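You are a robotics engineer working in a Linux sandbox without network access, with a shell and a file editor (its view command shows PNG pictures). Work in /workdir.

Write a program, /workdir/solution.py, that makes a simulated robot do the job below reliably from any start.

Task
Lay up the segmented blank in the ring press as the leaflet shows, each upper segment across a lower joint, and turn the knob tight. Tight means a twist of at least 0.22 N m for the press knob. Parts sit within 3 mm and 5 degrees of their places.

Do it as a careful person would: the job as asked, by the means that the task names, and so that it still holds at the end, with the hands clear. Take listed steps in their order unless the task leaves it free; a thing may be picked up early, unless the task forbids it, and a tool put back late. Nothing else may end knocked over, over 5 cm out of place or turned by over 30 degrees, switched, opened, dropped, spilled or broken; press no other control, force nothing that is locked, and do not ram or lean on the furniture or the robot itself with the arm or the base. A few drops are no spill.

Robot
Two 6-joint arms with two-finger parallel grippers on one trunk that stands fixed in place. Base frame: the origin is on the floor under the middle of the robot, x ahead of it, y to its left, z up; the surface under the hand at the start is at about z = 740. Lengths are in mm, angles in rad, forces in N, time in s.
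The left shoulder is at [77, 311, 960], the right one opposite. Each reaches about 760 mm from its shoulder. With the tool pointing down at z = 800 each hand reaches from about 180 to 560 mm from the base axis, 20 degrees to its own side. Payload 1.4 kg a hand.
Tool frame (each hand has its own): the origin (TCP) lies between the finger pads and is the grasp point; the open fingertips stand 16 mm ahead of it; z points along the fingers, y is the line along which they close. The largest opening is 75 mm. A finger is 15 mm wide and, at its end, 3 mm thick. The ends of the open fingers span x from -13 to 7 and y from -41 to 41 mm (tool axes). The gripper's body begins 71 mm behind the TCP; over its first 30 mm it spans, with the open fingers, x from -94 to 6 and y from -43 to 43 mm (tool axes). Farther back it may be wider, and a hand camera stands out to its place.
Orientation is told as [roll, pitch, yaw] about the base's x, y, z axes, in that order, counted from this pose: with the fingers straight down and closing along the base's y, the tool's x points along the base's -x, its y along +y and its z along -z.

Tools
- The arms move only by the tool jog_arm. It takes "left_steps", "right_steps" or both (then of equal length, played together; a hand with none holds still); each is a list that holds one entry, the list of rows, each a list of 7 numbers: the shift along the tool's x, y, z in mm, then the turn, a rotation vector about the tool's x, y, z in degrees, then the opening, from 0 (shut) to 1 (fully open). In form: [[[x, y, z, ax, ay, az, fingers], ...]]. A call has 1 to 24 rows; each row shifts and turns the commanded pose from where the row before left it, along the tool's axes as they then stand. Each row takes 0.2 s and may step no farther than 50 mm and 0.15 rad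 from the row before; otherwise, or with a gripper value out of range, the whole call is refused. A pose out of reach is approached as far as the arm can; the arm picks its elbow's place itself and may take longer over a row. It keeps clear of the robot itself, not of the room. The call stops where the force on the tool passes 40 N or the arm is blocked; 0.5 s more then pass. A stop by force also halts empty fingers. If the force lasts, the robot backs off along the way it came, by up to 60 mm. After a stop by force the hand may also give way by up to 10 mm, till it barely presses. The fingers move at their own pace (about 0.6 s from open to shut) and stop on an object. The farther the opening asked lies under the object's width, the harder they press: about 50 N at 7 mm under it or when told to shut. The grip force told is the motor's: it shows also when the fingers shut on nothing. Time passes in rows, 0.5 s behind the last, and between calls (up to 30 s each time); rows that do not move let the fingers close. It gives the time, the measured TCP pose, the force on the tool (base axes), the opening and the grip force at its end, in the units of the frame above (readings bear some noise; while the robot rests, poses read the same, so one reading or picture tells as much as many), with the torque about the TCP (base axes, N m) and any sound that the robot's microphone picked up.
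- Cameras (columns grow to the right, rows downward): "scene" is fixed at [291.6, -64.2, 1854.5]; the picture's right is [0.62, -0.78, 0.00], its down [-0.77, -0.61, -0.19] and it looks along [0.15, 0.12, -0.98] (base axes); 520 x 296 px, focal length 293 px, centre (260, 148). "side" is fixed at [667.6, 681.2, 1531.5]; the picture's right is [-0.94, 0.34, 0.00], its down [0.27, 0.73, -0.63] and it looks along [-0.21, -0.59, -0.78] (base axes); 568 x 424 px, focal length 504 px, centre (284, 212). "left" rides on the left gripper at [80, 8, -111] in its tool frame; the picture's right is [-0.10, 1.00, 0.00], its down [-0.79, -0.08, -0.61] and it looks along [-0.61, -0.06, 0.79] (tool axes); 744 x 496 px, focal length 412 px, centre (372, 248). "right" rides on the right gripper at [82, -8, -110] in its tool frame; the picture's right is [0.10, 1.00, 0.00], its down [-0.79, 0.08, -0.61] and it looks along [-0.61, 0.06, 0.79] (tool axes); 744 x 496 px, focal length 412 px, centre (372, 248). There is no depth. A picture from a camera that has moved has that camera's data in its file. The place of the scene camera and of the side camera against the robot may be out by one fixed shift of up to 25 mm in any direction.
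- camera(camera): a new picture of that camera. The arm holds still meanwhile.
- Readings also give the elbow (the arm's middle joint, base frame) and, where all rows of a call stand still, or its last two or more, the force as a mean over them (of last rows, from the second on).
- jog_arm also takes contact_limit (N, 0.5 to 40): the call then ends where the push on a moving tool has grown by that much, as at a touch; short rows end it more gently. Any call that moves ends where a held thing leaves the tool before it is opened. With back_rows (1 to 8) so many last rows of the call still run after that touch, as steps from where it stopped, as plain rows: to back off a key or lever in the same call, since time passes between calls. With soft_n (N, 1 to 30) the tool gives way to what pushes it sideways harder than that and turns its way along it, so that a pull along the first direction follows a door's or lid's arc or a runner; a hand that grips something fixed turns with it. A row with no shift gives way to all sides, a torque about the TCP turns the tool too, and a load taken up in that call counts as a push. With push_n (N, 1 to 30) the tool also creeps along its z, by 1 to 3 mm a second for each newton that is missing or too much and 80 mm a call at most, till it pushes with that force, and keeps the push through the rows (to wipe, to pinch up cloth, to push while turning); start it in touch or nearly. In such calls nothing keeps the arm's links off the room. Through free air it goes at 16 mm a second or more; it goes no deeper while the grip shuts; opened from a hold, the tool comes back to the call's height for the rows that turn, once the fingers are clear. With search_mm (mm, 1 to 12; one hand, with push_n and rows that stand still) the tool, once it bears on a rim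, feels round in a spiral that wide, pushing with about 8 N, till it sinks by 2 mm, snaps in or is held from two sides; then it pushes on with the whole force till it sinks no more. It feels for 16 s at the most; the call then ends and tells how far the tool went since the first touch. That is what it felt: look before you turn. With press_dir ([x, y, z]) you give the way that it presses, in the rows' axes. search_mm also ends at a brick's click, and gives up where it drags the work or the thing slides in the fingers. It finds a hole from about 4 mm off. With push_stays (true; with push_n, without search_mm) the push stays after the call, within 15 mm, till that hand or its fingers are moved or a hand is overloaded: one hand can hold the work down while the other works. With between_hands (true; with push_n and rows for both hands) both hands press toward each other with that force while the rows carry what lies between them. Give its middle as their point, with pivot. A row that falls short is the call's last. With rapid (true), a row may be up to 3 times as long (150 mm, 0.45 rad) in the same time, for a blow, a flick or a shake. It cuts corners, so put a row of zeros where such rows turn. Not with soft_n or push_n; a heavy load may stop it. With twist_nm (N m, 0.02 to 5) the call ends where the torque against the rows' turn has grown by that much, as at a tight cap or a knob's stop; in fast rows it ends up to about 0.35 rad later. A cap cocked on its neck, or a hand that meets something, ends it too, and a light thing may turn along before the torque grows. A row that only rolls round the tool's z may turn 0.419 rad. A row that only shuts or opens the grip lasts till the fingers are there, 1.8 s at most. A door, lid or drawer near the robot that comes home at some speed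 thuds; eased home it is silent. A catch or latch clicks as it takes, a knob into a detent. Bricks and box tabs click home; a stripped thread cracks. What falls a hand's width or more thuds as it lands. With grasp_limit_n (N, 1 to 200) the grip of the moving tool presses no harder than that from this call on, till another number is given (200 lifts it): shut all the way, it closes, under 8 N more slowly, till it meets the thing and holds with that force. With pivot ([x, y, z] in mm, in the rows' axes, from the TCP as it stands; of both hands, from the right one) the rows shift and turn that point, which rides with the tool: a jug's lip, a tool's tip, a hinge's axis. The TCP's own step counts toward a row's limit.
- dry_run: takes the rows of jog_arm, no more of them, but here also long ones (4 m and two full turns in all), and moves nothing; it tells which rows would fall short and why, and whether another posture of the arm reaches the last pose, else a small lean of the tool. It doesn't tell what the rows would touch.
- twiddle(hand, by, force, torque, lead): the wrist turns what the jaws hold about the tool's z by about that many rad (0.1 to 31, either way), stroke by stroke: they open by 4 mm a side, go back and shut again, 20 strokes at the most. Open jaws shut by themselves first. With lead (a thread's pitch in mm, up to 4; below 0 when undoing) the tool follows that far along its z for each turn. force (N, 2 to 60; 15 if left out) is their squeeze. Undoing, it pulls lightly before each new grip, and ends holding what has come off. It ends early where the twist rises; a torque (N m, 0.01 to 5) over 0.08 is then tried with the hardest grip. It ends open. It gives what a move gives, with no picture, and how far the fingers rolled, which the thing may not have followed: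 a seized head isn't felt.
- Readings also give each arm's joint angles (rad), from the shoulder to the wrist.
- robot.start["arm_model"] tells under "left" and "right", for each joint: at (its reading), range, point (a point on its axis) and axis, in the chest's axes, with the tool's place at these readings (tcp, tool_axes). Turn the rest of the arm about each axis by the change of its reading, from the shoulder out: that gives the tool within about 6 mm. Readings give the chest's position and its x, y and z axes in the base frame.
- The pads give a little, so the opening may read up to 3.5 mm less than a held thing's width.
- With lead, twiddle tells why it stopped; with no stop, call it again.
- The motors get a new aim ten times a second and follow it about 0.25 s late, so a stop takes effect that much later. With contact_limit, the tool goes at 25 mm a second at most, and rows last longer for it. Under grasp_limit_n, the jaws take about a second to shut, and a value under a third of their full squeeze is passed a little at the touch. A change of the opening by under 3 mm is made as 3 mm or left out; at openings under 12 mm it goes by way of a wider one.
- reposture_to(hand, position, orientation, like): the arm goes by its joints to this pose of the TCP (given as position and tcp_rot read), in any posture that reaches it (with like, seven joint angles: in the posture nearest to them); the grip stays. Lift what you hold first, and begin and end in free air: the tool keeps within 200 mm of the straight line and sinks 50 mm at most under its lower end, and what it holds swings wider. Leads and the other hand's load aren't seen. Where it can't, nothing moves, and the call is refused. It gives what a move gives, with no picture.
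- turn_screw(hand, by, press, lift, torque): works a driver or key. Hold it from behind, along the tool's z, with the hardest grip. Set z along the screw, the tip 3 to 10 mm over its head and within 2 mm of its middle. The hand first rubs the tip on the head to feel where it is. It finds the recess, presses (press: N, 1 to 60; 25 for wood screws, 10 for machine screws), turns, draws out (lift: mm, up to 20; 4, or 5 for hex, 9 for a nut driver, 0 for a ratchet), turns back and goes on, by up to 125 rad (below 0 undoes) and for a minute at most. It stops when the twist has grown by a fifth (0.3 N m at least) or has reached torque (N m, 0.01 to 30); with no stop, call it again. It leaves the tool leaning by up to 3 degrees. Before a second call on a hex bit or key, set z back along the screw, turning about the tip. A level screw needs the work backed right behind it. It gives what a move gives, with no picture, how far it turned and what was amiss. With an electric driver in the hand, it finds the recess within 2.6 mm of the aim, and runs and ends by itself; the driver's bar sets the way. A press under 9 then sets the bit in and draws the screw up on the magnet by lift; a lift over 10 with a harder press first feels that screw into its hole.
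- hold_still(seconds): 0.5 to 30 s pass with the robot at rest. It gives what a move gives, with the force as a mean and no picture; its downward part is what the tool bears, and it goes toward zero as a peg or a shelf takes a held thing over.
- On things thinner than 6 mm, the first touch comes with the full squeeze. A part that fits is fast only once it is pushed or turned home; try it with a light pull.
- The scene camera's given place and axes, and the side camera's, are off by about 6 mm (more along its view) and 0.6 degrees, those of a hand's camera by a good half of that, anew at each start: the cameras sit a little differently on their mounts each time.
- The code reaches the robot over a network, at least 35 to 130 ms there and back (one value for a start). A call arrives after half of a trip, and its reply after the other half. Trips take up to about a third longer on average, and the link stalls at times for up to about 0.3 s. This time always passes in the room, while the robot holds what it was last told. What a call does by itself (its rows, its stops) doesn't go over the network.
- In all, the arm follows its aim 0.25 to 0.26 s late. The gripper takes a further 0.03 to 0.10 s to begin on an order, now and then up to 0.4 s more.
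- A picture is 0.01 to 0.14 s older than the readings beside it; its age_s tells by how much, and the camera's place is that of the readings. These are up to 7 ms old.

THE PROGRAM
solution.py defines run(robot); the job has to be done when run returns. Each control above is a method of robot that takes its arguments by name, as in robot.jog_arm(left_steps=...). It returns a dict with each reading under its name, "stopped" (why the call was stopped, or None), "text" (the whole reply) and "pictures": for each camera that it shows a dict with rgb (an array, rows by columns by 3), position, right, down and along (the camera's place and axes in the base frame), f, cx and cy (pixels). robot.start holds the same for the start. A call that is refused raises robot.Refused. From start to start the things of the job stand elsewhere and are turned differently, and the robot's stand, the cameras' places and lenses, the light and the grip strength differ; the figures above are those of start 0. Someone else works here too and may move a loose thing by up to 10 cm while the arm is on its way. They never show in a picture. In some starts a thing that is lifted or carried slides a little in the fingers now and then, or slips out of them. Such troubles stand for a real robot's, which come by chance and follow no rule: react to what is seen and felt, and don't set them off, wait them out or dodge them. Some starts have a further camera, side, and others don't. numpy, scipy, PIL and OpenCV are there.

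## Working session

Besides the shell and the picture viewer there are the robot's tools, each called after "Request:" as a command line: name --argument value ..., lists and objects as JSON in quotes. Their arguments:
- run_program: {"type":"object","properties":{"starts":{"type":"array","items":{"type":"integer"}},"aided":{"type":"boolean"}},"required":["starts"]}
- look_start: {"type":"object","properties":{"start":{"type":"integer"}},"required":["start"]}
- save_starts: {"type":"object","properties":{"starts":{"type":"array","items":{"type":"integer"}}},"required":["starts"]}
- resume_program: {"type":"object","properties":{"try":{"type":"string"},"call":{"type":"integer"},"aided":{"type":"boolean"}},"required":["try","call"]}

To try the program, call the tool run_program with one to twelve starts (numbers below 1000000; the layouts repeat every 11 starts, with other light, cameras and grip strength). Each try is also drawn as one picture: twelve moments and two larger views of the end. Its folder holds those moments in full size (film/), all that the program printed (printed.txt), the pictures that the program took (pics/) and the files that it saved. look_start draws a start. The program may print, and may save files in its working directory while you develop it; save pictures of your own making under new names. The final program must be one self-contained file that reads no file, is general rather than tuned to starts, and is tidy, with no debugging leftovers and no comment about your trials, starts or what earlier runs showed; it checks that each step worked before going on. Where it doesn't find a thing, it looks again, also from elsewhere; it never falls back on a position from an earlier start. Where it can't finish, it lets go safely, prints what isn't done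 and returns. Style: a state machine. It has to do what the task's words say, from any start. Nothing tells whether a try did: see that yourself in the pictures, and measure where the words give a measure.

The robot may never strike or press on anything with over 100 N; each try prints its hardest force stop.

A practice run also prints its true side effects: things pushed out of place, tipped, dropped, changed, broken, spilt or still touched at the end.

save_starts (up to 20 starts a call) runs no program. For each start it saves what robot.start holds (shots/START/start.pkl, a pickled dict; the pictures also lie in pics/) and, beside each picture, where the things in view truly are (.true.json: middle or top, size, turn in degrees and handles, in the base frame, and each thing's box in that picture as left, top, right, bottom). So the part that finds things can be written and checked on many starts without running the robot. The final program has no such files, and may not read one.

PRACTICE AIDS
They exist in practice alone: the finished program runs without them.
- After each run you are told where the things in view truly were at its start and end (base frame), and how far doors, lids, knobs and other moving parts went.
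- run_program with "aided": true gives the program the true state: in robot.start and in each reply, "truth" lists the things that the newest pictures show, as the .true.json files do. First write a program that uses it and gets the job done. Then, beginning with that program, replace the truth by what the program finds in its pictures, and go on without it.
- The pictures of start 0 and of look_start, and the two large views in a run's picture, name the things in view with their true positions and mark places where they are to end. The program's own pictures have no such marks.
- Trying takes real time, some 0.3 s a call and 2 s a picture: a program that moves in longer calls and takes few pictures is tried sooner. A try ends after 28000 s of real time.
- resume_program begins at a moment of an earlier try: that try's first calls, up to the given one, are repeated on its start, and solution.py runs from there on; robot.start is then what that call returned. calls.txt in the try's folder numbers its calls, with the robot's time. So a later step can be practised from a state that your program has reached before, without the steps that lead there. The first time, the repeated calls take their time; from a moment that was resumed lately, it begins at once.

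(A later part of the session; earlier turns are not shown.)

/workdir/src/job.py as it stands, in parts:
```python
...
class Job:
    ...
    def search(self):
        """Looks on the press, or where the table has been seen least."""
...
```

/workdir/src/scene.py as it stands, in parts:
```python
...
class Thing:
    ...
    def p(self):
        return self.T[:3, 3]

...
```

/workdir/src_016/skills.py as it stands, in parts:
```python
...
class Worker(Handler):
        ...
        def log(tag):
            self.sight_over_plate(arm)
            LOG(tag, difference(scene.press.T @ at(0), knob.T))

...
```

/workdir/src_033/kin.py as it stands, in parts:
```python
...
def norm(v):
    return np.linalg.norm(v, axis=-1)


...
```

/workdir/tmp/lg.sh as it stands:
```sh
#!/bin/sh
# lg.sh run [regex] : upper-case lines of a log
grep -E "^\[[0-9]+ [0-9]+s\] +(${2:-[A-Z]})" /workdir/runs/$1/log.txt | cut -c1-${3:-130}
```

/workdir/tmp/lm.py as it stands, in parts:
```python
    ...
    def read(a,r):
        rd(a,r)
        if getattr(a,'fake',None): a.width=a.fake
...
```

Request:
run_program --starts '[35,36,37,38,39,40,41,42,43,44,45,52]'

```text
start 35: the program ran to its end; ended at 1479 s after 836 calls; force stops 0; side effects: none; picture: runs/033_start35/film.png
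truly, at the start (base frame, mm): ring press middle [573.0, 146.0, 796.0], turned -90.0 degrees; walnut segment middle [366.0, 194.0, 751.0], turned 132.0 degrees; walnut segment middle [439.0, 91.0, 760.0], turned -58.0 degrees; walnut segment middle [418.0, 531.0, 760.0], turned -115.0 degrees; walnut segment middle [321.0, 398.0, 751.0], turned 90.0 degrees; walnut segment middle [495.0, 20.0, 760.0], turned -157.0 degrees; walnut segment middle [308.0, 68.0, 751.0], turned 148.0 degrees; walnut segment middle [461.0, -153.0, 760.0], turned 56.0 degrees; walnut segment middle [445.0, -301.0, 751.0], turned 171.0 degrees; maple segment middle [703.0, 241.0, 760.0], turned 140.0 degrees; maple segment middle [615.0, 291.0, 760.0], turned -116.0 degrees; maple segment middle [589.0, 551.0, 759.0], turned 93.0 degrees; maple segment middle [533.0, 323.0, 760.0], turned 82.0 degrees; padauk segment middle [707.0, 53.0, 760.0], turned -1.0 degrees; padauk segment middle [593.0, -27.0, 760.0], turned 141.0 degrees; padauk segment middle [528.0, -94.0, 760.0], turned -90.0 degrees
truly, at the end (base frame, mm): ring press middle [488.0, 102.0, 796.0], turned -90.0 degrees; walnut segment middle [451.0, 66.0, 772.0], turned 134.0 degrees; walnut segment middle [490.0, 154.0, 772.0], turned 0.0 degrees; walnut segment middle [541.0, 102.0, 772.0], turned -90.0 degrees; walnut segment middle [526.0, 138.0, 772.0], turned -46.0 degrees; walnut segment middle [525.0, 65.0, 772.0], turned -136.0 degrees; walnut segment middle [453.0, 140.0, 772.0], turned 44.0 degrees; walnut segment middle [487.0, 50.0, 772.0], turned 179.0 degrees; maple segment middle [508.0, 53.0, 794.0], turned -159.0 degrees; maple segment middle [440.0, 82.0, 794.0], turned 111.0 degrees; maple segment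 middle [539.0, 122.0, 793.0], turned -68.0 degrees; maple segment middle [470.0, 150.0, 794.0], turned 22.0 degrees; padauk segment middle [511.0, 150.0, 794.0], turned -24.0 degrees; padauk segment middle [440.0, 122.0, 794.0], turned 66.0 degrees; padauk segment middle [537.0, 82.0, 794.0], turned -114.0 degrees; padauk segment middle [468.0, 53.0, 794.0], turned 156.0 degrees
[664 1117s] TROUBLE the press is not where it was

start 36: the program ran to its end; ended at 1742 s after 999 calls; force stops 0; side effects: none; picture: runs/033_start36/film.png
truly, at the start (base frame, mm): ring press middle [570.0, 150.0, 796.0], turned -90.0 degrees; walnut segment middle [395.0, 295.0, 755.0], turned 126.0 degrees; walnut segment middle [433.0, 218.0, 760.0], turned -33.0 degrees; walnut segment middle [307.0, 490.0, 751.0], turned 171.0 degrees; walnut segment middle [366.0, 379.0, 751.0], turned 154.0 degrees; walnut segment middle [433.0, 56.0, 760.0], turned -41.0 degrees; walnut segment middle [358.0, 38.0, 751.0], turned -94.0 degrees; walnut segment middle [463.0, -176.0, 760.0], turned -80.0 degrees; walnut segment middle [444.0, -257.0, 758.0], turned -65.0 degrees; maple segment middle [664.0, 275.0, 760.0], turned 159.0 degrees; maple segment middle [566.0, 319.0, 760.0], turned 162.0 degrees; maple segment middle [614.0, 520.0, 760.0], turned 108.0 degrees; maple segment middle [614.0, 398.0, 760.0], turned -74.0 degrees; padauk segment middle [711.0, 153.0, 760.0], turned 89.0 degrees; padauk segment middle [707.0, 50.0, 760.0], turned -175.0 degrees; padauk segment middle [535.0, -168.0, 760.0], turned 68.0 degrees
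truly, at the end (base frame, mm): ring press middle [495.0, 109.0, 796.0], turned -90.0 degrees; walnut segment middle [444.0, 110.0, 772.0], turned 90.0 degrees; walnut segment middle [532.0, 145.0, 772.0], turned -45.0 degrees; walnut segment middle [458.0, 72.0, 772.0], turned 135.0 degrees; walnut segment middle [495.0, 57.0, 772.0], turned 179.0 degrees; walnut segment middle [532.0, 72.0, 772.0], turned -135.0 degrees; walnut segment middle [548.0, 108.0, 772.0], turned -90.0 degrees; walnut segment middle [496.0, 161.0, 772.0], turned 0.0 degrees; walnut segment middle [459.0, 146.0, 772.0], turned 45.0 degrees; maple segment middle [514.0, 59.0, 794.0], turned -159.0 degrees; maple segment middle [447.0, 90.0, 794.0], turned 110.0 degrees; maple segment middle [544.0, 129.0, 793.0], turned -68.0 degrees; maple segment middle [477.0, 158.0, 794.0], turned 22.0 degrees; padauk segment middle [544.0, 87.0, 794.0], turned -115.0 degrees; padauk segment middle [475.0, 60.0, 794.0], turned 156.0 degrees; padauk segment middle [448.0, 131.0, 794.0], turned 67.0 degrees
[293 582s] TROUBLE the walnut segment is not where it was
[804 1340s] TROUBLE the press is not where it was

start 37: the program ran to its end; ended at 1446 s after 893 calls; force stops 0; side effects: none; picture: runs/033_start37/film.png
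truly, at the start (base frame, mm): ring press middle [567.0, 110.0, 796.0], turned -90.0 degrees; walnut segment middle [453.0, 208.0, 760.0], turned -90.0 degrees; walnut segment middle [418.0, 133.0, 760.0], turned -96.0 degrees; walnut segment middle [455.0, 474.0, 760.0], turned -168.0 degrees; walnut segment middle [403.0, 371.0, 756.0], turned 92.0 degrees; walnut segment middle [418.0, 30.0, 760.0], turned 177.0 degrees; walnut segment middle [289.0, 78.0, 751.0], turned 56.0 degrees; walnut segment middle [487.0, -138.0, 760.0], turned -85.0 degrees; walnut segment middle [496.0, -285.0, 760.0], turned -171.0 degrees; maple segment middle [699.0, 129.0, 760.0], turned 73.0 degrees; maple segment middle [579.0, 284.0, 760.0], turned -141.0 degrees; maple segment middle [555.0, 367.0, 760.0], turned 148.0 degrees; maple segment middle [565.0, 436.0, 760.0], turned 124.0 degrees; padauk segment middle [661.0, -46.0, 760.0], turned -90.0 degrees; padauk segment middle [703.0, -9.0, 760.0], turned -91.0 degrees; padauk segment middle [532.0, -31.0, 760.0], turned -156.0 degrees
truly, at the end (base frame, mm): ring press middle [510.0, 79.0, 796.0], turned -90.0 degrees; walnut segment middle [562.0, 79.0, 772.0], turned -90.0 degrees; walnut segment middle [510.0, 131.0, 772.0], turned 0.0 degrees; walnut segment middle [458.0, 79.0, 772.0], turned 90.0 degrees; walnut segment middle [474.0, 116.0, 772.0], turned 45.0 degrees; walnut segment middle [547.0, 42.0, 772.0], turned -135.0 degrees; walnut segment middle [472.0, 42.0, 772.0], turned 135.0 degrees; walnut segment middle [547.0, 115.0, 772.0], turned -44.0 degrees; walnut segment middle [509.0, 27.0, 772.0], turned 179.0 degrees; maple segment middle [490.0, 126.0, 794.0], turned 20.0 degrees; maple segment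 middle [461.0, 58.0, 794.0], turned 113.0 degrees; maple segment middle [560.0, 97.0, 794.0], turned -68.0 degrees; maple segment middle [529.0, 29.0, 793.0], turned -161.0 degrees; padauk segment middle [559.0, 57.0, 794.0], turned -112.0 degrees; padauk segment middle [532.0, 126.0, 794.0], turned -24.0 degrees; padauk segment middle [461.0, 98.0, 794.0], turned 65.0 degrees

start 38: the program ran to its end; ended at 1484 s after 863 calls; force stops 0; side effects: none; picture: runs/033_start38/film.png
truly, at the start (base frame, mm): ring press middle [570.0, -50.0, 796.0], turned -90.0 degrees; walnut segment middle [510.0, 86.0, 760.0], turned -76.0 degrees; walnut segment middle [300.0, -7.0, 751.0], turned 5.0 degrees; walnut segment middle [482.0, 358.0, 758.0], turned -122.0 degrees; walnut segment middle [312.0, 232.0, 751.0], turned -9.0 degrees; walnut segment middle [360.0, -97.0, 751.0], turned -65.0 degrees; walnut segment middle [284.0, -115.0, 751.0], turned -78.0 degrees; walnut segment middle [445.0, -434.0, 760.0], turned 11.0 degrees; walnut segment middle [302.0, -426.0, 751.0], turned 102.0 degrees; maple segment middle [660.0, -195.0, 760.0], turned -157.0 degrees; maple segment middle [627.0, 168.0, 760.0], turned 9.0 degrees; maple segment middle [536.0, 207.0, 760.0], turned -122.0 degrees; maple segment middle [544.0, 285.0, 760.0], turned -151.0 degrees; padauk segment middle [693.0, 24.0, 760.0], turned -100.0 degrees; padauk segment middle [707.0, -121.0, 760.0], turned -180.0 degrees; padauk segment middle [531.0, -301.0, 760.0], turned 21.0 degrees
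truly, at the end (base frame, mm): ring press middle [518.0, -51.0, 796.0], turned -91.0 degrees; walnut segment middle [555.0, -14.0, 772.0], turned -46.0 degrees; walnut segment middle [517.0, -103.0, 772.0], turned 179.0 degrees; walnut segment middle [466.0, -50.0, 772.0], turned 89.0 degrees; walnut segment middle [554.0, -88.0, 772.0], turned -136.0 degrees; walnut segment middle [570.0, -51.0, 772.0], turned -91.0 degrees; walnut segment middle [519.0, 1.0, 772.0], turned 0.0 degrees; walnut segment middle [482.0, -13.0, 772.0], turned 45.0 degrees; walnut segment middle [481.0, -87.0, 772.0], turned 134.0 degrees; maple segment middle [538.0, -99.0, 794.0], turned -159.0 degrees; maple segment middle [497.0, -2.0, 794.0], turned 21.0 degrees; maple segment middle [567.0, -32.0, 794.0], turned -69.0 degrees; maple segment middle [469.0, -71.0, 794.0], turned 113.0 degrees; padauk segment middle [539.0, -4.0, 794.0], turned -23.0 degrees; padauk segment middle [498.0, -99.0, 794.0], turned 157.0 degrees; padauk segment middle [469.0, -31.0, 794.0], turned 67.0 degrees
[833 1413s] TROUBLE the right arm does not reach that far

start 39: the program ran to its end; ended at 1781 s after 1014 calls; force stops 0; side effects: none; picture: runs/033_start39/film.png
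truly, at the start (base frame, mm): ring press middle [570.0, 50.0, 796.0], turned -90.0 degrees; walnut segment middle [432.0, -53.0, 760.0], turned 119.0 degrees; walnut segment middle [455.0, 205.0, 760.0], turned -90.0 degrees; walnut segment middle [369.0, 340.0, 751.0], turned 147.0 degrees; walnut segment middle [403.0, 448.0, 757.0], turned 128.0 degrees; walnut segment middle [428.0, 130.0, 760.0], turned -31.0 degrees; walnut segment middle [357.0, 35.0, 751.0], turned -109.0 degrees; walnut segment middle [434.0, -214.0, 760.0], turned 118.0 degrees; walnut segment middle [493.0, -369.0, 755.0], turned 21.0 degrees; maple segment middle [714.0, 235.0, 760.0], turned -118.0 degrees; maple segment middle [620.0, 257.0, 760.0], turned 149.0 degrees; maple segment middle [544.0, 280.0, 760.0], turned -27.0 degrees; maple segment middle [579.0, 347.0, 760.0], turned -97.0 degrees; padauk segment middle [671.0, -130.0, 760.0], turned 88.0 degrees; padauk segment middle [706.0, 47.0, 760.0], turned 164.0 degrees; padauk segment middle [527.0, -153.0, 760.0], turned -101.0 degrees
truly, at the end (base frame, mm): ring press middle [500.0, 53.0, 796.0], turned -92.0 degrees; walnut segment middle [502.0, 105.0, 772.0], turned -2.0 degrees; walnut segment middle [538.0, 88.0, 772.0], turned -47.0 degrees; walnut segment middle [465.0, 91.0, 772.0], turned 43.0 degrees; walnut segment middle [448.0, 55.0, 772.0], turned 88.0 degrees; walnut segment middle [498.0, 0.0, 772.0], turned 178.0 degrees; walnut segment middle [552.0, 50.0, 772.0], turned -92.0 degrees; walnut segment middle [535.0, 14.0, 772.0], turned -137.0 degrees; walnut segment middle [462.0, 17.0, 772.0], turned 133.0 degrees; maple segment middle [549.0, 70.0, 794.0], turned -72.0 degrees; maple segment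 middle [450.0, 36.0, 794.0], turned 110.0 degrees; maple segment middle [482.0, 103.0, 794.0], turned 21.0 degrees; maple segment middle [518.0, 3.0, 793.0], turned -161.0 degrees; padauk segment middle [522.0, 101.0, 794.0], turned -27.0 degrees; padauk segment middle [547.0, 30.0, 794.0], turned -116.0 degrees; padauk segment middle [476.0, 5.0, 794.0], turned 155.0 degrees
[145 328s] TROUBLE the plate is not where it was
[327 645s] TROUBLE the walnut segment is not where it was
[777 1300s] TROUBLE the plate is not where it was
[803 1359s] TROUBLE the plate is not where it was

start 40: the program ran to its end; ended at 1522 s after 898 calls; force stops 0; side effects: none; picture: runs/033_start40/film.png
truly, at the start (base frame, mm): ring press middle [570.0, -50.0, 796.0], turned -90.0 degrees; walnut segment middle [305.0, -24.0, 751.0], turned -35.0 degrees; walnut segment middle [402.0, -44.0, 757.0], turned 29.0 degrees; walnut segment middle [480.0, 348.0, 760.0], turned -2.0 degrees; walnut segment middle [325.0, 202.0, 751.0], turned -1.0 degrees; walnut segment middle [480.0, -198.0, 760.0], turned -79.0 degrees; walnut segment middle [415.0, -191.0, 760.0], turned -146.0 degrees; walnut segment middle [360.0, -296.0, 751.0], turned 40.0 degrees; walnut segment middle [405.0, -446.0, 758.0], turned 162.0 degrees; maple segment middle [664.0, 148.0, 760.0], turned 126.0 degrees; maple segment middle [702.0, 46.0, 760.0], turned -49.0 degrees; maple segment middle [562.0, 356.0, 759.0], turned -76.0 degrees; maple segment middle [700.0, 218.0, 760.0], turned -174.0 degrees; padauk segment middle [711.0, -155.0, 760.0], turned -133.0 degrees; padauk segment middle [604.0, -251.0, 760.0], turned 150.0 degrees; padauk segment middle [536.0, -188.0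, 760.0], turned -72.0 degrees
truly, at the end (base frame, mm): ring press middle [503.0, -52.0, 796.0], turned -92.0 degrees; walnut segment middle [501.0, -104.0, 772.0], turned 178.0 degrees; walnut segment middle [465.0, -87.0, 772.0], turned 133.0 degrees; walnut segment middle [541.0, -17.0, 772.0], turned -47.0 degrees; walnut segment middle [468.0, -13.0, 772.0], turned 43.0 degrees; walnut segment middle [555.0, -54.0, 772.0], turned -92.0 degrees; walnut segment middle [505.0, 0.0, 772.0], turned -2.0 degrees; walnut segment middle [539.0, -90.0, 772.0], turned -137.0 degrees; maple segment middle [520.0, -101.0, 794.0], turned -158.0 degrees; maple segment middle [553.0, -34.0, 794.0], turned -71.0 degrees; maple segment middle [484.0, -2.0, 794.0], turned 20.0 degrees; maple segment middle [452.0, -69.0, 794.0], turned 109.0 degrees; padauk segment middle [551.0, -74.0, 794.0], turned -116.0 degrees; padauk segment middle [480.0, -99.0, 794.0], turned 154.0 degrees; padauk segment middle [525.0, -5.0, 794.0], turned -26.0 degrees; padauk segment middle [455.0, -30.0, 794.0], turned 64.0 degrees
[473 799s] TROUBLE the padauk segment is not where it was

start 41: the program ran to its end; ended at 1418 s after 784 calls; force stops 0; side effects: none; picture: runs/033_start41/film.png
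truly, at the start (base frame, mm): ring press middle [570.0, -50.0, 796.0], turned -90.0 degrees; walnut segment middle [434.0, -9.0, 760.0], turned -101.0 degrees; walnut segment middle [339.0, 91.0, 751.0], turned 126.0 degrees; walnut segment middle [348.0, 303.0, 751.0], turned 25.0 degrees; walnut segment middle [459.0, 374.0, 754.0], turned -4.0 degrees; walnut segment middle [525.0, -205.0, 760.0], turned -90.0 degrees; walnut segment middle [393.0, -122.0, 751.0], turned 110.0 degrees; walnut segment middle [294.0, -342.0, 751.0], turned 107.0 degrees; walnut segment middle [464.0, -441.0, 760.0], turned 102.0 degrees; maple segment middle [698.0, 91.0, 760.0], turned -76.0 degrees; maple segment middle [578.0, 111.0, 760.0], turned 39.0 degrees; maple segment middle [557.0, 204.0, 760.0], turned -18.0 degrees; maple segment middle [621.0, 323.0, 760.0], turned 140.0 degrees; padauk segment middle [740.0, -106.0, 754.0], turned -91.0 degrees; padauk segment middle [689.0, -217.0, 760.0], turned 80.0 degrees; padauk segment middle [525.0, -290.0, 760.0], turned -90.0 degrees
truly, at the end (base frame, mm): ring press middle [492.0, -73.0, 796.0], turned -89.0 degrees; walnut segment middle [493.0, -125.0, 772.0], turned -179.0 degrees; walnut segment middle [492.0, -21.0, 772.0], turned 1.0 degrees; walnut segment middle [529.0, -35.0, 772.0], turned -44.0 degrees; walnut segment middle [440.0, -73.0, 772.0], turned -89.0 degrees; walnut segment middle [456.0, -36.0, 772.0], turned 46.0 degrees; walnut segment middle [455.0, -110.0, 772.0], turned 136.0 degrees; walnut segment middle [544.0, -71.0, 772.0], turned -89.0 degrees; walnut segment middle [530.0, -108.0, 772.0], turned -134.0 degrees; maple segment middle [512.0, -121.0, 794.0], turned -157.0 degrees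; maple segment middle [539.0, -51.0, 794.0], turned -67.0 degrees; maple segment middle [470.0, -24.0, 794.0], turned 24.0 degrees; maple segment middle [443.0, -93.0, 794.0], turned 113.0 degrees; padauk segment middle [740.0, -106.0, 754.0], turned -91.0 degrees; padauk segment middle [540.0, -91.0, 794.0], turned -112.0 degrees; padauk segment middle [473.0, -122.0, 794.0], turned 158.0 degrees
[103 203s] TROUBLE the padauk segment is out of reach
[184 383s] TROUBLE the padauk segment is out of reach
[216 463s] TROUBLE the padauk segment is out of reach
[249 540s] TROUBLE the padauk segment is out of reach
[339 720s] TROUBLE the walnut segment is not where it was
[752 1328s] TROUBLE the right arm does not reach that far
[759 1343s] TROUBLE the padauk segment is out of reach
[765 1359s] TROUBLE the padauk segment is out of reach
[771 1378s] TROUBLE the padauk segment is out of reach
[777 1398s] TROUBLE the padauk segment is out of reach
Not done: the padauk segment could not be handled. Not laid: padauk segment, plate, knob. The knob is not known to be tight.

start 42: the program ran to its end; ended at 1473 s after 893 calls; force stops 0; side effects: none; picture: runs/033_start42/film.png
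truly, at the start (base frame, mm): ring press middle [570.0, 0.0, 796.0], turned -90.0 degrees; walnut segment middle [424.0, 23.0, 760.0], turned 30.0 degrees; walnut segment middle [424.0, 101.0, 760.0], turned 113.0 degrees; walnut segment middle [391.0, 375.0, 755.0], turned -131.0 degrees; walnut segment middle [416.0, 270.0, 760.0], turned -69.0 degrees; walnut segment middle [358.0, -58.0, 751.0], turned 113.0 degrees; walnut segment middle [500.0, -140.0, 760.0], turned 123.0 degrees; walnut segment middle [298.0, -251.0, 751.0], turned 106.0 degrees; walnut segment middle [437.0, -253.0, 760.0], turned 170.0 degrees; maple segment middle [667.0, 165.0, 760.0], turned 177.0 degrees; maple segment middle [714.0, 70.0, 760.0], turned 79.0 degrees; maple segment middle [604.0, 395.0, 760.0], turned -32.0 degrees; maple segment middle [530.0, 370.0, 760.0], turned -129.0 degrees; padauk segment middle [693.0, -179.0, 760.0], turned 40.0 degrees; padauk segment middle [608.0, -126.0, 760.0], turned 18.0 degrees; padauk segment middle [525.0, -240.0, 760.0], turned -90.0 degrees
truly, at the end (base frame, mm): ring press middle [490.0, 51.0, 796.0], turned -110.0 degrees; walnut segment middle [538.0, 72.0, 772.0], turned -65.0 degrees; walnut segment middle [509.0, 99.0, 772.0], turned -20.0 degrees; walnut segment middle [442.0, 69.0, 772.0], turned 70.0 degrees; walnut segment middle [540.0, 33.0, 772.0], turned -110.0 degrees; walnut segment middle [470.0, 98.0, 772.0], turned 25.0 degrees; walnut segment middle [444.0, 28.0, 772.0], turned 115.0 degrees; walnut segment middle [513.0, 3.0, 772.0], turned -155.0 degrees; maple segment middle [492.0, -2.0, 794.0], turned -178.0 degrees; maple segment middle [543.0, 52.0, 793.0], turned -88.0 degrees; maple segment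 middle [487.0, 103.0, 794.0], turned 2.0 degrees; maple segment middle [437.0, 49.0, 794.0], turned 91.0 degrees; padauk segment middle [529.0, 14.0, 794.0], turned -133.0 degrees; padauk segment middle [527.0, 88.0, 794.0], turned -43.0 degrees; padauk segment middle [454.0, 12.0, 794.0], turned 135.0 degrees; padauk segment middle [450.0, 87.0, 794.0], turned 46.0 degrees
[200 365s] TROUBLE the walnut segment is not where it was

start 43: the program ran to its end; ended at 1467 s after 859 calls; force stops 0; side effects: none; picture: runs/033_start43/film.png
truly, at the start (base frame, mm): ring press middle [570.0, 50.0, 796.0], turned -90.0 degrees; walnut segment middle [444.0, 99.0, 760.0], turned 66.0 degrees; walnut segment middle [446.0, -56.0, 760.0], turned -83.0 degrees; walnut segment middle [374.0, 334.0, 751.0], turned 97.0 degrees; walnut segment middle [437.0, 284.0, 760.0], turned 37.0 degrees; walnut segment middle [418.0, 26.0, 760.0], turned 172.0 degrees; walnut segment middle [343.0, -4.0, 751.0], turned -26.0 degrees; walnut segment middle [307.0, -265.0, 751.0], turned 67.0 degrees; walnut segment middle [460.0, -388.0, 751.0], turned 144.0 degrees; maple segment middle [695.0, 89.0, 760.0], turned -84.0 degrees; maple segment middle [667.0, 222.0, 760.0], turned -72.0 degrees; maple segment middle [609.0, 438.0, 760.0], turned 95.0 degrees; maple segment middle [532.0, 184.0, 760.0], turned 7.0 degrees; padauk segment middle [705.0, 14.0, 760.0], turned 140.0 degrees; padauk segment middle [595.0, -105.0, 760.0], turned -90.0 degrees; padauk segment middle [525.0, -190.0, 760.0], turned -90.0 degrees
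truly, at the end (base frame, mm): ring press middle [502.0, 72.0, 796.0], turned -88.0 degrees; walnut segment middle [466.0, 34.0, 772.0], turned 137.0 degrees; walnut segment middle [501.0, 125.0, 772.0], turned 2.0 degrees; walnut segment middle [503.0, 20.0, 772.0], turned -178.0 degrees; walnut segment middle [538.0, 110.0, 772.0], turned -43.0 degrees; walnut segment middle [464.0, 108.0, 772.0], turned 47.0 degrees; walnut segment middle [540.0, 37.0, 772.0], turned -133.0 degrees; maple segment middle [548.0, 95.0, 794.0], turned -65.0 degrees; maple segment middle [453.0, 51.0, 794.0], turned 115.0 degrees; maple segment middle [524.0, 25.0, 793.0], turned -155.0 degrees; maple segment middle [479.0, 121.0, 794.0], turned 26.0 degrees; padauk segment middle [520.0, 123.0, 794.0], turned -21.0 degrees; padauk segment middle [452.0, 92.0, 794.0], turned 70.0 degrees; padauk segment middle [552.0, 55.0, 794.0], turned -111.0 degrees; padauk segment middle [483.0, 24.0, 794.0], turned 160.0 degrees; press plate middle [502.0, 72.0, 820.0], turned 107.0 degrees

start 44: the program ran to its end; ended at 1815 s after 1087 calls; force stops 1, the hardest at 40 N; side effects: none; picture: runs/033_start44/film.png
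truly, at the start (base frame, mm): ring press middle [570.0, 0.0, 796.0], turned -90.0 degrees; walnut segment middle [418.0, -29.0, 760.0], turned -120.0 degrees; walnut segment middle [384.0, 94.0, 754.0], turned 68.0 degrees; walnut segment middle [387.0, 320.0, 755.0], turned -19.0 degrees; walnut segment middle [430.0, 248.0, 760.0], turned 124.0 degrees; walnut segment middle [525.0, -155.0, 760.0], turned -90.0 degrees; walnut segment middle [403.0, -148.0, 756.0], turned -67.0 degrees; walnut segment middle [361.0, -276.0, 751.0], turned -70.0 degrees; walnut segment middle [298.0, -349.0, 751.0], turned 155.0 degrees; maple segment middle [716.0, 44.0, 760.0], turned -98.0 degrees; maple segment middle [695.0, 149.0, 760.0], turned -34.0 degrees; maple segment middle [525.0, 395.0, 760.0], turned -92.0 degrees; maple segment middle [631.0, 367.0, 760.0], turned 140.0 degrees; padauk segment middle [569.0, 141.0, 760.0], turned -138.0 degrees; padauk segment middle [706.0, -80.0, 760.0], turned 172.0 degrees; padauk segment middle [525.0, -240.0, 760.0], turned -90.0 degrees
truly, at the end (base frame, mm): ring press middle [490.0, 21.0, 796.0], turned -88.0 degrees; walnut segment middle [491.0, -32.0, 772.0], turned -178.0 degrees; walnut segment middle [438.0, 18.0, 772.0], turned -88.0 degrees; walnut segment middle [488.0, 72.0, 772.0], turned 2.0 degrees; walnut segment middle [451.0, 55.0, 772.0], turned 47.0 degrees; walnut segment middle [527.0, -15.0, 772.0], turned -133.0 degrees; walnut segment middle [525.0, 58.0, 772.0], turned -43.0 degrees; walnut segment middle [541.0, 22.0, 772.0], turned -88.0 degrees; maple segment middle [468.0, 68.0, 794.0], turned 24.0 degrees; maple segment middle [538.0, 41.0, 794.0], turned -66.0 degrees; maple segment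 middle [442.0, -1.0, 793.0], turned 114.0 degrees; maple segment middle [511.0, -29.0, 794.0], turned -159.0 degrees; padauk segment middle [508.0, 69.0, 794.0], turned -20.0 degrees; padauk segment middle [538.0, 0.0, 794.0], turned -114.0 degrees; padauk segment middle [470.0, -29.0, 794.0], turned 159.0 degrees; padauk segment middle [440.0, 40.0, 794.0], turned 69.0 degrees
[942 1497s] TROUBLE the left arm stopped: stopped in row 10 (left hand): the force on the tool passed its limit at 40 N (the readings are from after the stop); the commanded pose is now the measured one

start 45: the program ran to its end; ended at 1558 s after 880 calls; force stops 0; side effects: none; picture: runs/033_start45/film.png
truly, at the start (base frame, mm): ring press middle [570.0, -40.0, 796.0], turned -89.0 degrees; walnut segment middle [455.0, 92.0, 760.0], turned -78.0 degrees; walnut segment middle [346.0, -60.0, 751.0], turned 62.0 degrees; walnut segment middle [345.0, 334.0, 751.0], turned 164.0 degrees; walnut segment middle [446.0, 357.0, 760.0], turned -75.0 degrees; walnut segment middle [363.0, -195.0, 751.0], turned 63.0 degrees; walnut segment middle [427.0, 14.0, 760.0], turned -18.0 degrees; walnut segment middle [466.0, -446.0, 759.0], turned -134.0 degrees; walnut segment middle [441.0, -307.0, 760.0], turned 132.0 degrees; maple segment middle [700.0, 68.0, 760.0], turned 175.0 degrees; maple segment middle [586.0, 164.0, 760.0], turned -131.0 degrees; maple segment middle [541.0, 320.0, 760.0], turned 79.0 degrees; maple segment middle [703.0, 237.0, 760.0], turned -80.0 degrees; padauk segment middle [702.0, -13.0, 760.0], turned -71.0 degrees; padauk segment middle [574.0, -185.0, 760.0], turned -1.0 degrees; padauk segment middle [530.0, -280.0, 760.0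], turned -89.0 degrees
truly, at the end (base frame, mm): ring press middle [492.0, -41.0, 796.0], turned -92.0 degrees; walnut segment middle [530.0, -5.0, 772.0], turned -47.0 degrees; walnut segment middle [454.0, -75.0, 772.0], turned 133.0 degrees; walnut segment middle [440.0, -38.0, 772.0], turned 88.0 degrees; walnut segment middle [457.0, -3.0, 772.0], turned 43.0 degrees; walnut segment middle [544.0, -42.0, 772.0], turned -93.0 degrees; walnut segment middle [490.0, -93.0, 772.0], turned 178.0 degrees; walnut segment middle [528.0, -78.0, 772.0], turned -137.0 degrees; maple segment middle [512.0, -89.0, 794.0], turned -162.0 degrees; maple segment middle [442.0, -59.0, 794.0], turned 109.0 degrees; maple segment middle [474.0, 10.0, 793.0], turned 20.0 degrees; maple segment middle [541.0, -20.0, 794.0], turned -69.0 degrees; padauk segment middle [540.0, -60.0, 794.0], turned -114.0 degrees; padauk segment middle [513.0, 9.0, 794.0], turned -24.0 degrees; padauk segment middle [469.0, -88.0, 794.0], turned 155.0 degrees; padauk segment middle [443.0, -19.0, 794.0], turned 65.0 degrees
[171 395s] TROUBLE the press is not where it was

start 52: the program ran to its end; ended at 1438 s after 805 calls; force stops 0; side effects: none; picture: runs/033_start52/film.png
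truly, at the start (base frame, mm): ring press middle [570.0, -50.0, 796.0], turned -90.0 degrees; walnut segment middle [434.0, -9.0, 760.0], turned -101.0 degrees; walnut segment middle [339.0, 91.0, 751.0], turned 126.0 degrees; walnut segment middle [348.0, 303.0, 751.0], turned 25.0 degrees; walnut segment middle [459.0, 374.0, 754.0], turned -4.0 degrees; walnut segment middle [525.0, -205.0, 760.0], turned -90.0 degrees; walnut segment middle [393.0, -122.0, 751.0], turned 110.0 degrees; walnut segment middle [294.0, -342.0, 751.0], turned 107.0 degrees; walnut segment middle [464.0, -441.0, 760.0], turned 102.0 degrees; maple segment middle [698.0, 91.0, 760.0], turned -76.0 degrees; maple segment middle [578.0, 111.0, 760.0], turned 39.0 degrees; maple segment middle [557.0, 204.0, 760.0], turned -18.0 degrees; maple segment middle [621.0, 323.0, 760.0], turned 140.0 degrees; padauk segment middle [740.0, -106.0, 754.0], turned -91.0 degrees; padauk segment middle [689.0, -217.0, 760.0], turned 80.0 degrees; padauk segment middle [525.0, -290.0, 760.0], turned -90.0 degrees
truly, at the end (base frame, mm): ring press middle [490.0, -76.0, 796.0], turned -91.0 degrees; walnut segment middle [452.0, -111.0, 772.0], turned 134.0 degrees; walnut segment middle [492.0, -24.0, 772.0], turned -1.0 degrees; walnut segment middle [528.0, -40.0, 772.0], turned -46.0 degrees; walnut segment middle [489.0, -128.0, 772.0], turned -1.0 degrees; walnut segment middle [454.0, -38.0, 772.0], turned 44.0 degrees; walnut segment middle [438.0, -74.0, 772.0], turned 89.0 degrees; walnut segment middle [527.0, -113.0, 772.0], turned -136.0 degrees; walnut segment middle [543.0, -76.0, 772.0], turned -91.0 degrees; maple segment middle [509.0, -125.0, 794.0], turned -158.0 degrees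; maple segment middle [539.0, -57.0, 794.0], turned -69.0 degrees; maple segment middle [471.0, -26.0, 794.0], turned 22.0 degrees; maple segment middle [442.0, -96.0, 794.0], turned 112.0 degrees; padauk segment middle [740.0, -106.0, 754.0], turned -91.0 degrees; padauk segment middle [537.0, -96.0, 794.0], turned -114.0 degrees; padauk segment middle [470.0, -125.0, 794.0], turned 156.0 degrees
[124 251s] TROUBLE the walnut segment does not lie as it seemed to
[150 300s] TROUBLE the right arm does not reach that far
[191 401s] TROUBLE the padauk segment is out of reach
[225 480s] TROUBLE the padauk segment is out of reach
[256 553s] TROUBLE the padauk segment is out of reach
[262 567s] TROUBLE the padauk segment is out of reach
[268 580s] TROUBLE the padauk segment is out of reach
[274 597s] TROUBLE the padauk segment is out of reach
[280 619s] TROUBLE the padauk segment is out of reach
[773 1343s] TROUBLE the padauk segment is out of reach
[780 1362s] TROUBLE the padauk segment is out of reach
[786 1382s] TROUBLE the padauk segment is out of reach
[792 1398s] TROUBLE the padauk segment is out of reach
[798 1412s] TROUBLE the padauk segment is out of reach
Not done: the padauk segment could not be handled. Not laid: padauk segment, plate, knob. The knob is not known to be tight.
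```

```bash
cd /workdir && cp solution.py sol_033.py && cp -r src src_033A; ls runs/033_start35 | grep -v '^v[0-9]\|^state' ; for s in 35 36 37 38 39 40 42 43 44 45; do echo "== $s"; tmp/lg.sh 033_start$s "STROKE|again|TWIST|TIGHT|SOUND" 150 | tail -n 5; done
```

```text
calls.txt
film
film.png
log.txt
pics
printed.txt
solution.py
taps.txt
== 35
[830 1461s] TWIST the left arm stopped: stopped in row 3 (left hand): the torque grew by the amount asked; the commanded pose is now the measured one 
[831 1464s] TWIST the left arm stopped: stopped in row 7 (left hand): the torque grew by the amount asked; the commanded pose is now the measured one 
[831 1464s] again 3.93 36.20
[832 1466s] STROKE [   1.4    0.1   -1.3    0.4    0.3 -142.9] 2 2016 [ 1.5  0.5 -0.6] [488.6 100.2] -0.10
[834 1472s] TIGHT 2016.11
== 36
[993 1725s] TWIST the left arm stopped: stopped in row 4 (left hand): the torque grew by the amount asked; the commanded pose is now the measured one 
[994 1727s] TWIST the left arm stopped: stopped in row 5 (left hand): the torque grew by the amount asked; the commanded pose is now the measured one 
[994 1727s] again 0.42 36.70
[995 1728s] STROKE [  0.4   1.6  -1.3  -0.1  -0.1 157.8] 3 2023 [ 0.9  0.4 -0.2] [483.6 101.9] 0.30
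[997 1735s] TIGHT 2022.57
== 37
[887 1428s] TWIST the left arm stopped: stopped in row 4 (left hand): the torque grew by the amount asked; the commanded pose is now the measured one 
[888 1431s] TWIST the left arm stopped: stopped in row 6 (left hand): the torque grew by the amount asked; the commanded pose is now the measured one 
[888 1431s] again 1.61 36.90
[889 1432s] STROKE [   1.3    0.1   -1.3   -0.     0.5 -143.4] 2 2010 [ 1.6  0.8 -0.1] [505.9  76.4] 0.00
[891 1439s] TIGHT 2009.65
== 38
[856 1464s] TWIST the right arm stopped: stopped in row 3 (right hand): the torque grew by the amount asked; the commanded pose is now the measured on
[857 1467s] TWIST the right arm stopped: stopped in row 9 (right hand): the torque grew by the amount asked; the commanded pose is now the measured on
[857 1467s] again 7.60 36.00
[858 1468s] STROKE [   0.2    0.4   -0.2   -0.1   -0.1 -147.1] 3 1977 [ 0.3  0.7 -0.3] [515.4 -46.9] -0.10
[861 1477s] TIGHT 1976.98
== 39
[1008 1762s] TWIST the left arm stopped: stopped in row 3 (left hand): the torque grew by the amount asked; the commanded pose is now the measured one
[1009 1766s] TWIST the left arm stopped: stopped in row 9 (left hand): the torque grew by the amount asked; the commanded pose is now the measured one
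[1009 1766s] again 5.69 36.90
[1010 1768s] STROKE [   0.9   -0.4   -1.     0.3    0.2 -147.7] 2 2017 [ 0.6  0.1 -0. ] [505.2  53.1] 0.80
[1012 1774s] TIGHT 2017.14
== 40
[892 1501s] TWIST the right arm stopped: stopped in row 4 (right hand): the torque grew by the amount asked; the commanded pose is now the measured on
[893 1506s] TWIST the right arm stopped: stopped in row 14 (right hand): the torque grew by the amount asked; the commanded pose is now the measured o
[893 1506s] again 12.18 36.50
[894 1507s] STROKE [  -0.     1.8   -0.4    0.4   -1.2 -148.5] 2 1997 [ 3.8  0.3 -2. ] [503.6 -45. ] -0.40
[896 1515s] TIGHT 1997.35
== 42
[887 1457s] TWIST the left arm stopped: stopped in row 5 (left hand): the torque grew by the amount asked; the commanded pose is now the measured one 
[888 1459s] TWIST the left arm stopped: stopped in row 5 (left hand): the torque grew by the amount asked; the commanded pose is now the measured one 
[888 1459s] again 0.11 37.40
[889 1460s] STROKE [   0.7    0.8   -0.5   -0.1   -0.9 -111.4] -21 2043 [ 3.3  1.2 -0.6] [495.4  52.6] 0.80
[891 1467s] TIGHT 2043.15
== 43
[853 1451s] TWIST the left arm stopped: stopped in row 4 (left hand): the torque grew by the amount asked; the commanded pose is now the measured one 
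[854 1453s] TWIST the left arm stopped: stopped in row 4 (left hand): the torque grew by the amount asked; the commanded pose is now the measured one 
[854 1453s] again 0.20 37.20
[855 1454s] STROKE [   0.1    0.1   -1.3    0.3   -0.  -147.8] 2 2010 [ 1.1  1.1 -0.4] [506.7  72.5] 0.70
[857 1461s] TIGHT 2010.07
== 44
[1081 1798s] TWIST the left arm stopped: stopped in row 4 (left hand): the torque grew by the amount asked; the commanded pose is now the measured one
[1082 1800s] TWIST the left arm stopped: stopped in row 5 (left hand): the torque grew by the amount asked; the commanded pose is now the measured one
[1082 1800s] again -0.55 36.40
[1083 1801s] STROKE [  0.3   1.1  -1.   -0.1  -0.2 -93.1] 2 2007 [ 1.5  1.1 -0.2] [486.7  15.6] 0.90
[1085 1808s] TIGHT 2007.35
== 45
[874 1541s] TWIST the right arm stopped: stopped in row 11 (right hand): the torque grew by the amount asked; the commanded pose is now the measured o
[875 1543s] TWIST the right arm stopped: stopped in row 4 (right hand): the torque grew by the amount asked; the commanded pose is now the measured on
[875 1543s] again 0.05 36.90
[876 1544s] STROKE [   0.4    0.3   -1.1    0.2    0.1 -142.3] 3 2024 [-1.2  0.4  0.4] [496.  -43.8] -0.40
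[878 1551s] TIGHT 2023.87
```

View /workdir/runs/033_start35/film.png

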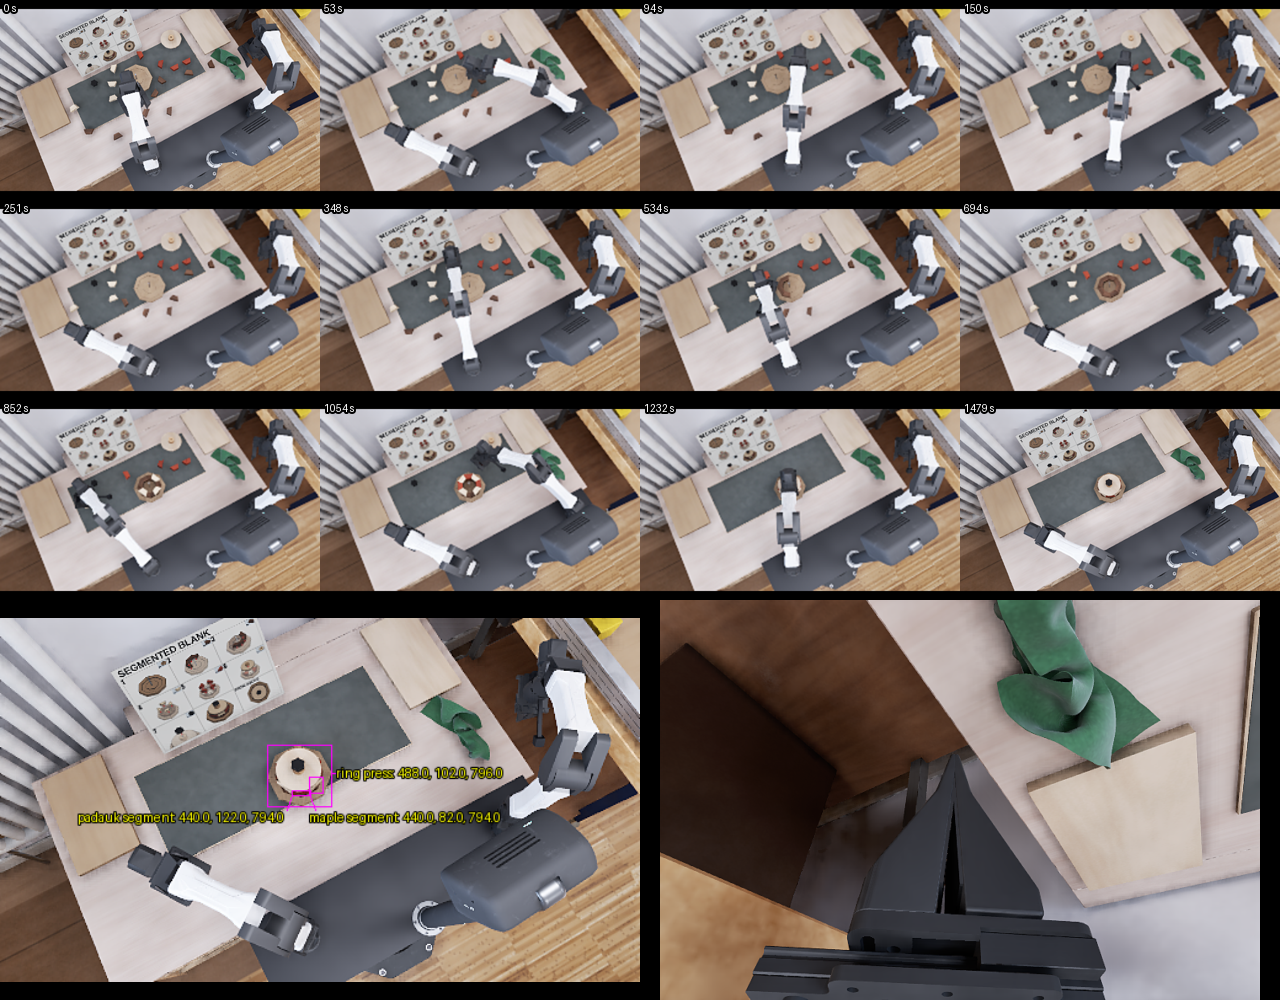

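```bash
cd /workdir && cat runs/033_start35/printed.txt | head; ls runs/033_start35/film; grep -l "truly" -r runs/033_start35 --include=*.txt --include=*.json | head -3; cat > tmp/tol.py <<'EOF'
import numpy as np,sys
def check(name,press,parts):
    """press (x,y,turn); parts: (kind,x,y,turn)"""
    out=[];px,py,pt=press;yaw=pt+90
    for k,x,y,t in parts:
        a=np.degrees(np.arctan2(y-py,x-px))-yaw;base={'w':0,'m':22.5,'p':67.5}[k];step=45 if k=='w' else 90
        s=base+np.round((a-base)/step)*step;u=np.radians(s+yaw);r=np.array([np.cos(u),np.sin(u)]);d=np.array([x-px,y-py])-52*r
        dt=(t-(s+yaw-90)+90)%180-90
        out.append((np.linalg.norm(d),k,s%360,d@r,d@[r[1],-r[0]],dt))
    w=[o for o in out if o[1]=='w'];u=sorted([o for o in out if o[1]!='w'],reverse=True)
    print(name,'lower max %.1f/%.1f'%(max(o[0] for o in w),max(abs(o[5]) for o in w)),'| upper yaw max %.1f mean %.1f out %.1f along %.1f |'%(max(abs(o[5]) for o in u),np.mean([o[5] for o in u]),np.mean([o[3] for o in u]),np.mean([o[4] for o in u])),*['%s%d %.1f(o%.1f a%.1f)'%(o[1],o[2],o[0],o[3],o[4]) for o in u[:3]])
def parse(txt):
    for line in txt.strip().split('\n'):
        n,*r=line.split(';');P=[float(x) for x in r[0].split()];check(n,P,[(p.split()[0],*map(float,p.split()[1:])) for p in r[1:]])
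if __name__=='__main__': parse(open(sys.argv[1]).read())
EOF
cat > tmp/end033.txt <<'EOF'
35;488 102 -90;w 451 66 134;w 490 154 0;w 541 102 -90;w 526 138 -46;w 525 65 -136;w 453 140 44;w 487 50 179;m 508 53 -159;m 440 82 111;m 539 122 -68;m 470 150 22;p 511 150 -24;p 440 122 66;p 537 82 -114;p 468 53 156
36;495 109 -90;w 444 110 90;w 532 145 -45;w 458 72 135;w 495 57 179;w 532 72 -135;w 548 108 -90;w 496 161 0;w 459 146 45;m 514 59 -159;m 447 90 110;m 544 129 -68;m 477 158 22;p 544 87 -115;p 475 60 156;p 448 131 67
37;510 79 -90;w 562 79 -90;w 510 131 0;w 458 79 90;w 474 116 45;w 547 42 -135;w 472 42 135;w 547 115 -44;w 509 27 179;m 490 126 20;m 461 58 113;m 560 97 -68;m 529 29 -161;p 559 57 -112;p 532 126 -24;p 461 98 65
38;518 -51 -91;w 555 -14 -46;w 517 -103 179;w 466 -50 89;w 554 -88 -136;w 570 -51 -91;w 519 1 0;w 482 -13 45;w 481 -87 134;m 538 -99 -159;m 497 -2 21;m 567 -32 -69;m 469 -71 113;p 539 -4 -23;p 498 -99 157;p 469 -31 67
39;500 53 -92;w 502 105 -2;w 538 88 -47;w 465 91 43;w 448 55 88;w 498 0 178;w 552 50 -92;w 535 14 -137;w 462 17 133;m 549 70 -72;m 450 36 110;m 482 103 21;m 518 3 -161;p 522 101 -27;p 547 30 -116;p 476 5 155
40;503 -52 -92;w 501 -104 178;w 465 -87 133;w 541 -17 -47;w 468 -13 43;w 555 -54 -92;w 505 0 -2;w 539 -90 -137;m 520 -101 -158;m 553 -34 -71;m 484 -2 20;m 452 -69 109;p 551 -74 -116;p 480 -99 154;p 525 -5 -26;p 455 -30 64
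42;490 51 -110;w 538 72 -65;w 509 99 -20;w 442 69 70;w 540 33 -110;w 470 98 25;w 444 28 115;w 513 3 -155;m 492 -2 -178;m 543 52 -88;m 487 103 2;m 437 49 91;p 529 14 -133;p 527 88 -43;p 454 12 135;p 450 87 46
43;502 72 -88;w 466 34 137;w 501 125 2;w 503 20 -178;w 538 110 -43;w 464 108 47;w 540 37 -133;m 548 95 -65;m 453 51 115;m 524 25 -155;m 479 121 26;p 520 123 -21;p 452 92 70;p 552 55 -111;p 483 24 160
44;490 21 -88;w 491 -32 -178;w 438 18 -88;w 488 72 2;w 451 55 47;w 527 -15 -133;w 525 58 -43;w 541 22 -88;m 468 68 24;m 538 41 -66;m 442 -1 114;m 511 -29 -159;p 508 69 -20;p 538 0 -114;p 470 -29 159;p 440 40 69
45;492 -41 -92;w 530 -5 -47;w 454 -75 133;w 440 -38 88;w 457 -3 43;w 544 -42 -93;w 490 -93 178;w 528 -78 -137;m 512 -89 -162;m 442 -59 109;m 474 10 20;m 541 -20 -69;p 540 -60 -114;p 513 9 -24;p 469 -88 155;p 443 -19 65
EOF
python3 tmp/tol.py tmp/end033.txt
```

```text
[664 1117s] TROUBLE the press is not where it was
00_0s.png
01_53s.png
02_94s.png
03_150s.png
04_251s.png
05_348s.png
06_534s.png
07_694s.png
08_852s.png
09_1054s.png
10_1232s.png
11_1479s.png
35 lower max 2.2/1.0 | upper yaw max 1.5 mean -1.2 out 0.7 along 0.7 | p67 3.1(o1.1 a2.9) m22 3.0(o2.8 a1.0) m112 1.9(o-0.8 a1.7)
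36 lower max 1.4/1.0 | upper yaw max 2.5 mean -1.4 out 0.7 along 1.2 | p157 2.3(o-0.2 a2.3) p337 2.3(o1.7 a1.6) m292 2.2(o1.5 a1.6)
37 lower max 1.3/1.0 | upper yaw max 3.5 mean -1.4 out 0.7 along 0.8 | m22 2.7(o1.1 a2.5) p67 2.3(o-0.2 a2.3) p337 2.3(o1.7 a1.6)
38 lower max 1.0/1.0 | upper yaw max 1.5 mean 0.2 out 0.4 along -0.6 | m112 2.0(o1.3 a-1.6) p157 1.5(o0.9 a-1.2) m202 1.1(o0.9 a-0.6)
39 lower max 1.2/0.0 | upper yaw max 2.5 mean -1.2 out 0.8 along 1.1 | p247 2.5(o1.6 a1.9) m202 1.8(o0.8 a1.6) p337 1.5(o0.3 a1.4)
40 lower max 1.1/0.0 | upper yaw max 1.5 mean -1.0 out 0.7 along 0.7 | m202 2.6(o1.7 a1.9) m112 1.5(o1.5 a-0.3) p247 1.5(o0.3 a1.4)
42 lower max 2.0/0.0 | upper yaw max 2.5 mean -1.0 out 1.0 along 0.5 | p67 2.3(o0.3 a2.3) p337 2.0(o1.8 a0.9) p157 1.9(o1.8 a-0.5)
43 lower max 1.3/0.0 | upper yaw max 1.5 mean 0.4 out 0.9 along -0.3 | p67 2.3(o2.1 a-1.0) m112 2.2(o2.1 a-0.6) p157 2.2(o1.8 a1.2)
44 lower max 1.8/0.0 | upper yaw max 3.5 mean -1.1 out 0.7 along 0.9 | p337 2.9(o0.3 a2.9) m292 2.7(o2.2 a1.6) p247 2.2(o1.8 a1.2)
45 lower max 1.5/1.0 | upper yaw max 2.5 mean -0.5 out 1.0 along -0.7 | m22 2.8(o1.3 a-2.5) p67 2.7(o2.2 a-1.6) p337 2.7(o-0.4 a-2.6)
```

```bash
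cd /workdir && cat > tmp/tol2.py <<'EOF'
import numpy as np,sys,re
np.set_printoptions(precision=1,suppress=True,linewidth=200)
run=sys.argv[1];ang={9:22.5,10:112.5,11:202.5,12:292.5,13:67.5,14:157.5,15:247.5,16:337.5,**{i+1:45*i for i in range(8)}}
R=[]
for line in open(sys.argv[2]).read().strip().split('\n'):
    n,*r=line.split(';');px,py,pt=map(float,r[0].split());yaw=pt+90
    L=open(f'runs/{run}_start{n}/log.txt').read().split('\n');I={};lay={}
    for l in L:
        m=re.search(r'insp (\d+) \[([^\]]*)\]',l)
        if m: I[int(m[1])]=np.array(m[2].split(),float)
        m=re.search(r'LAID \w+ (\d+) \[([^\]]*)\]',l)
        if m: lay[int(m[1])]=np.array(m[2].split(),float)
    rows=[]
    for p in r[1:]:
        k,x,y,t=p.split();x,y,t=float(x),float(y),float(t);a=np.degrees(np.arctan2(y-py,x-px))-yaw;base={'w':0,'m':22.5,'p':67.5}[k];step=45 if k=='w' else 90
        s=(base+np.round((a-base)/step)*step)%360;i=[j for j in ang if ang[j]==s][0];u=np.radians(s+yaw);rad=np.array([np.cos(u),np.sin(u)]);al=np.array([rad[1],-rad[0]]);d=np.array([x-px,y-py])-52*rad
        rows.append((i,rad,al,np.array([d@al,d@rad,(t-(s+yaw-90)+90)%180-90]),I[i][[0,1,5]]))
    def rigid(rows):
        A=np.concatenate([[[*al,1],[*rad,0]] for i,rad,al,t,v in rows]);b=np.concatenate([(t-v)[:2] for i,rad,al,t,v in rows]);x=np.linalg.lstsq(A,b,rcond=None)[0];return x,(b-A@x).reshape(-1,2)
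    lo=[r for r in rows if r[0]<9];up=sorted([r for r in rows if r[0]>8],key=lambda r:ang[r[0]]);xl,rl=rigid(lo);xu,ru=rigid(up)
    arm=[l for l in L if 'STROKES' in l][-1].split()[3]
    print(n,arm,'lower',xl,'upper',xu,'dyaw %.1f'%np.mean([(r[3]-r[4])[2] for r in up]),'res sd',ru.std(0),'out mean %.1f'%ru[:,1].mean())
    print('    insp along',np.array([r[4][0] for r in up]),'out',np.array([r[4][1] for r in up]),'lay along',np.array([lay[r[0]][0] for r in up]))
    print('    true along',np.array([r[3][0] for r in up]),'out',np.array([r[3][1] for r in up]))
EOF
python3 tmp/tol2.py 033 tmp/end033.txt
```

```text
35 left lower [0.7 0.3 1.1] upper [ 1.2 -0.1  1. ] dyaw -1.8 res sd [1.1 0.5] out mean -0.1Traceback (most recent call last):
  File "/workdir/tmp/tol2.py", line 23, in <module>
    print('    insp along',np.array([r[4][0] for r in up]),'out',np.array([r[4][1] for r in up]),'lay along',np.array([lay[r[0]][0] for r in up]))
                                                                                                                       ~~~^^^^^^
KeyError: 14
```

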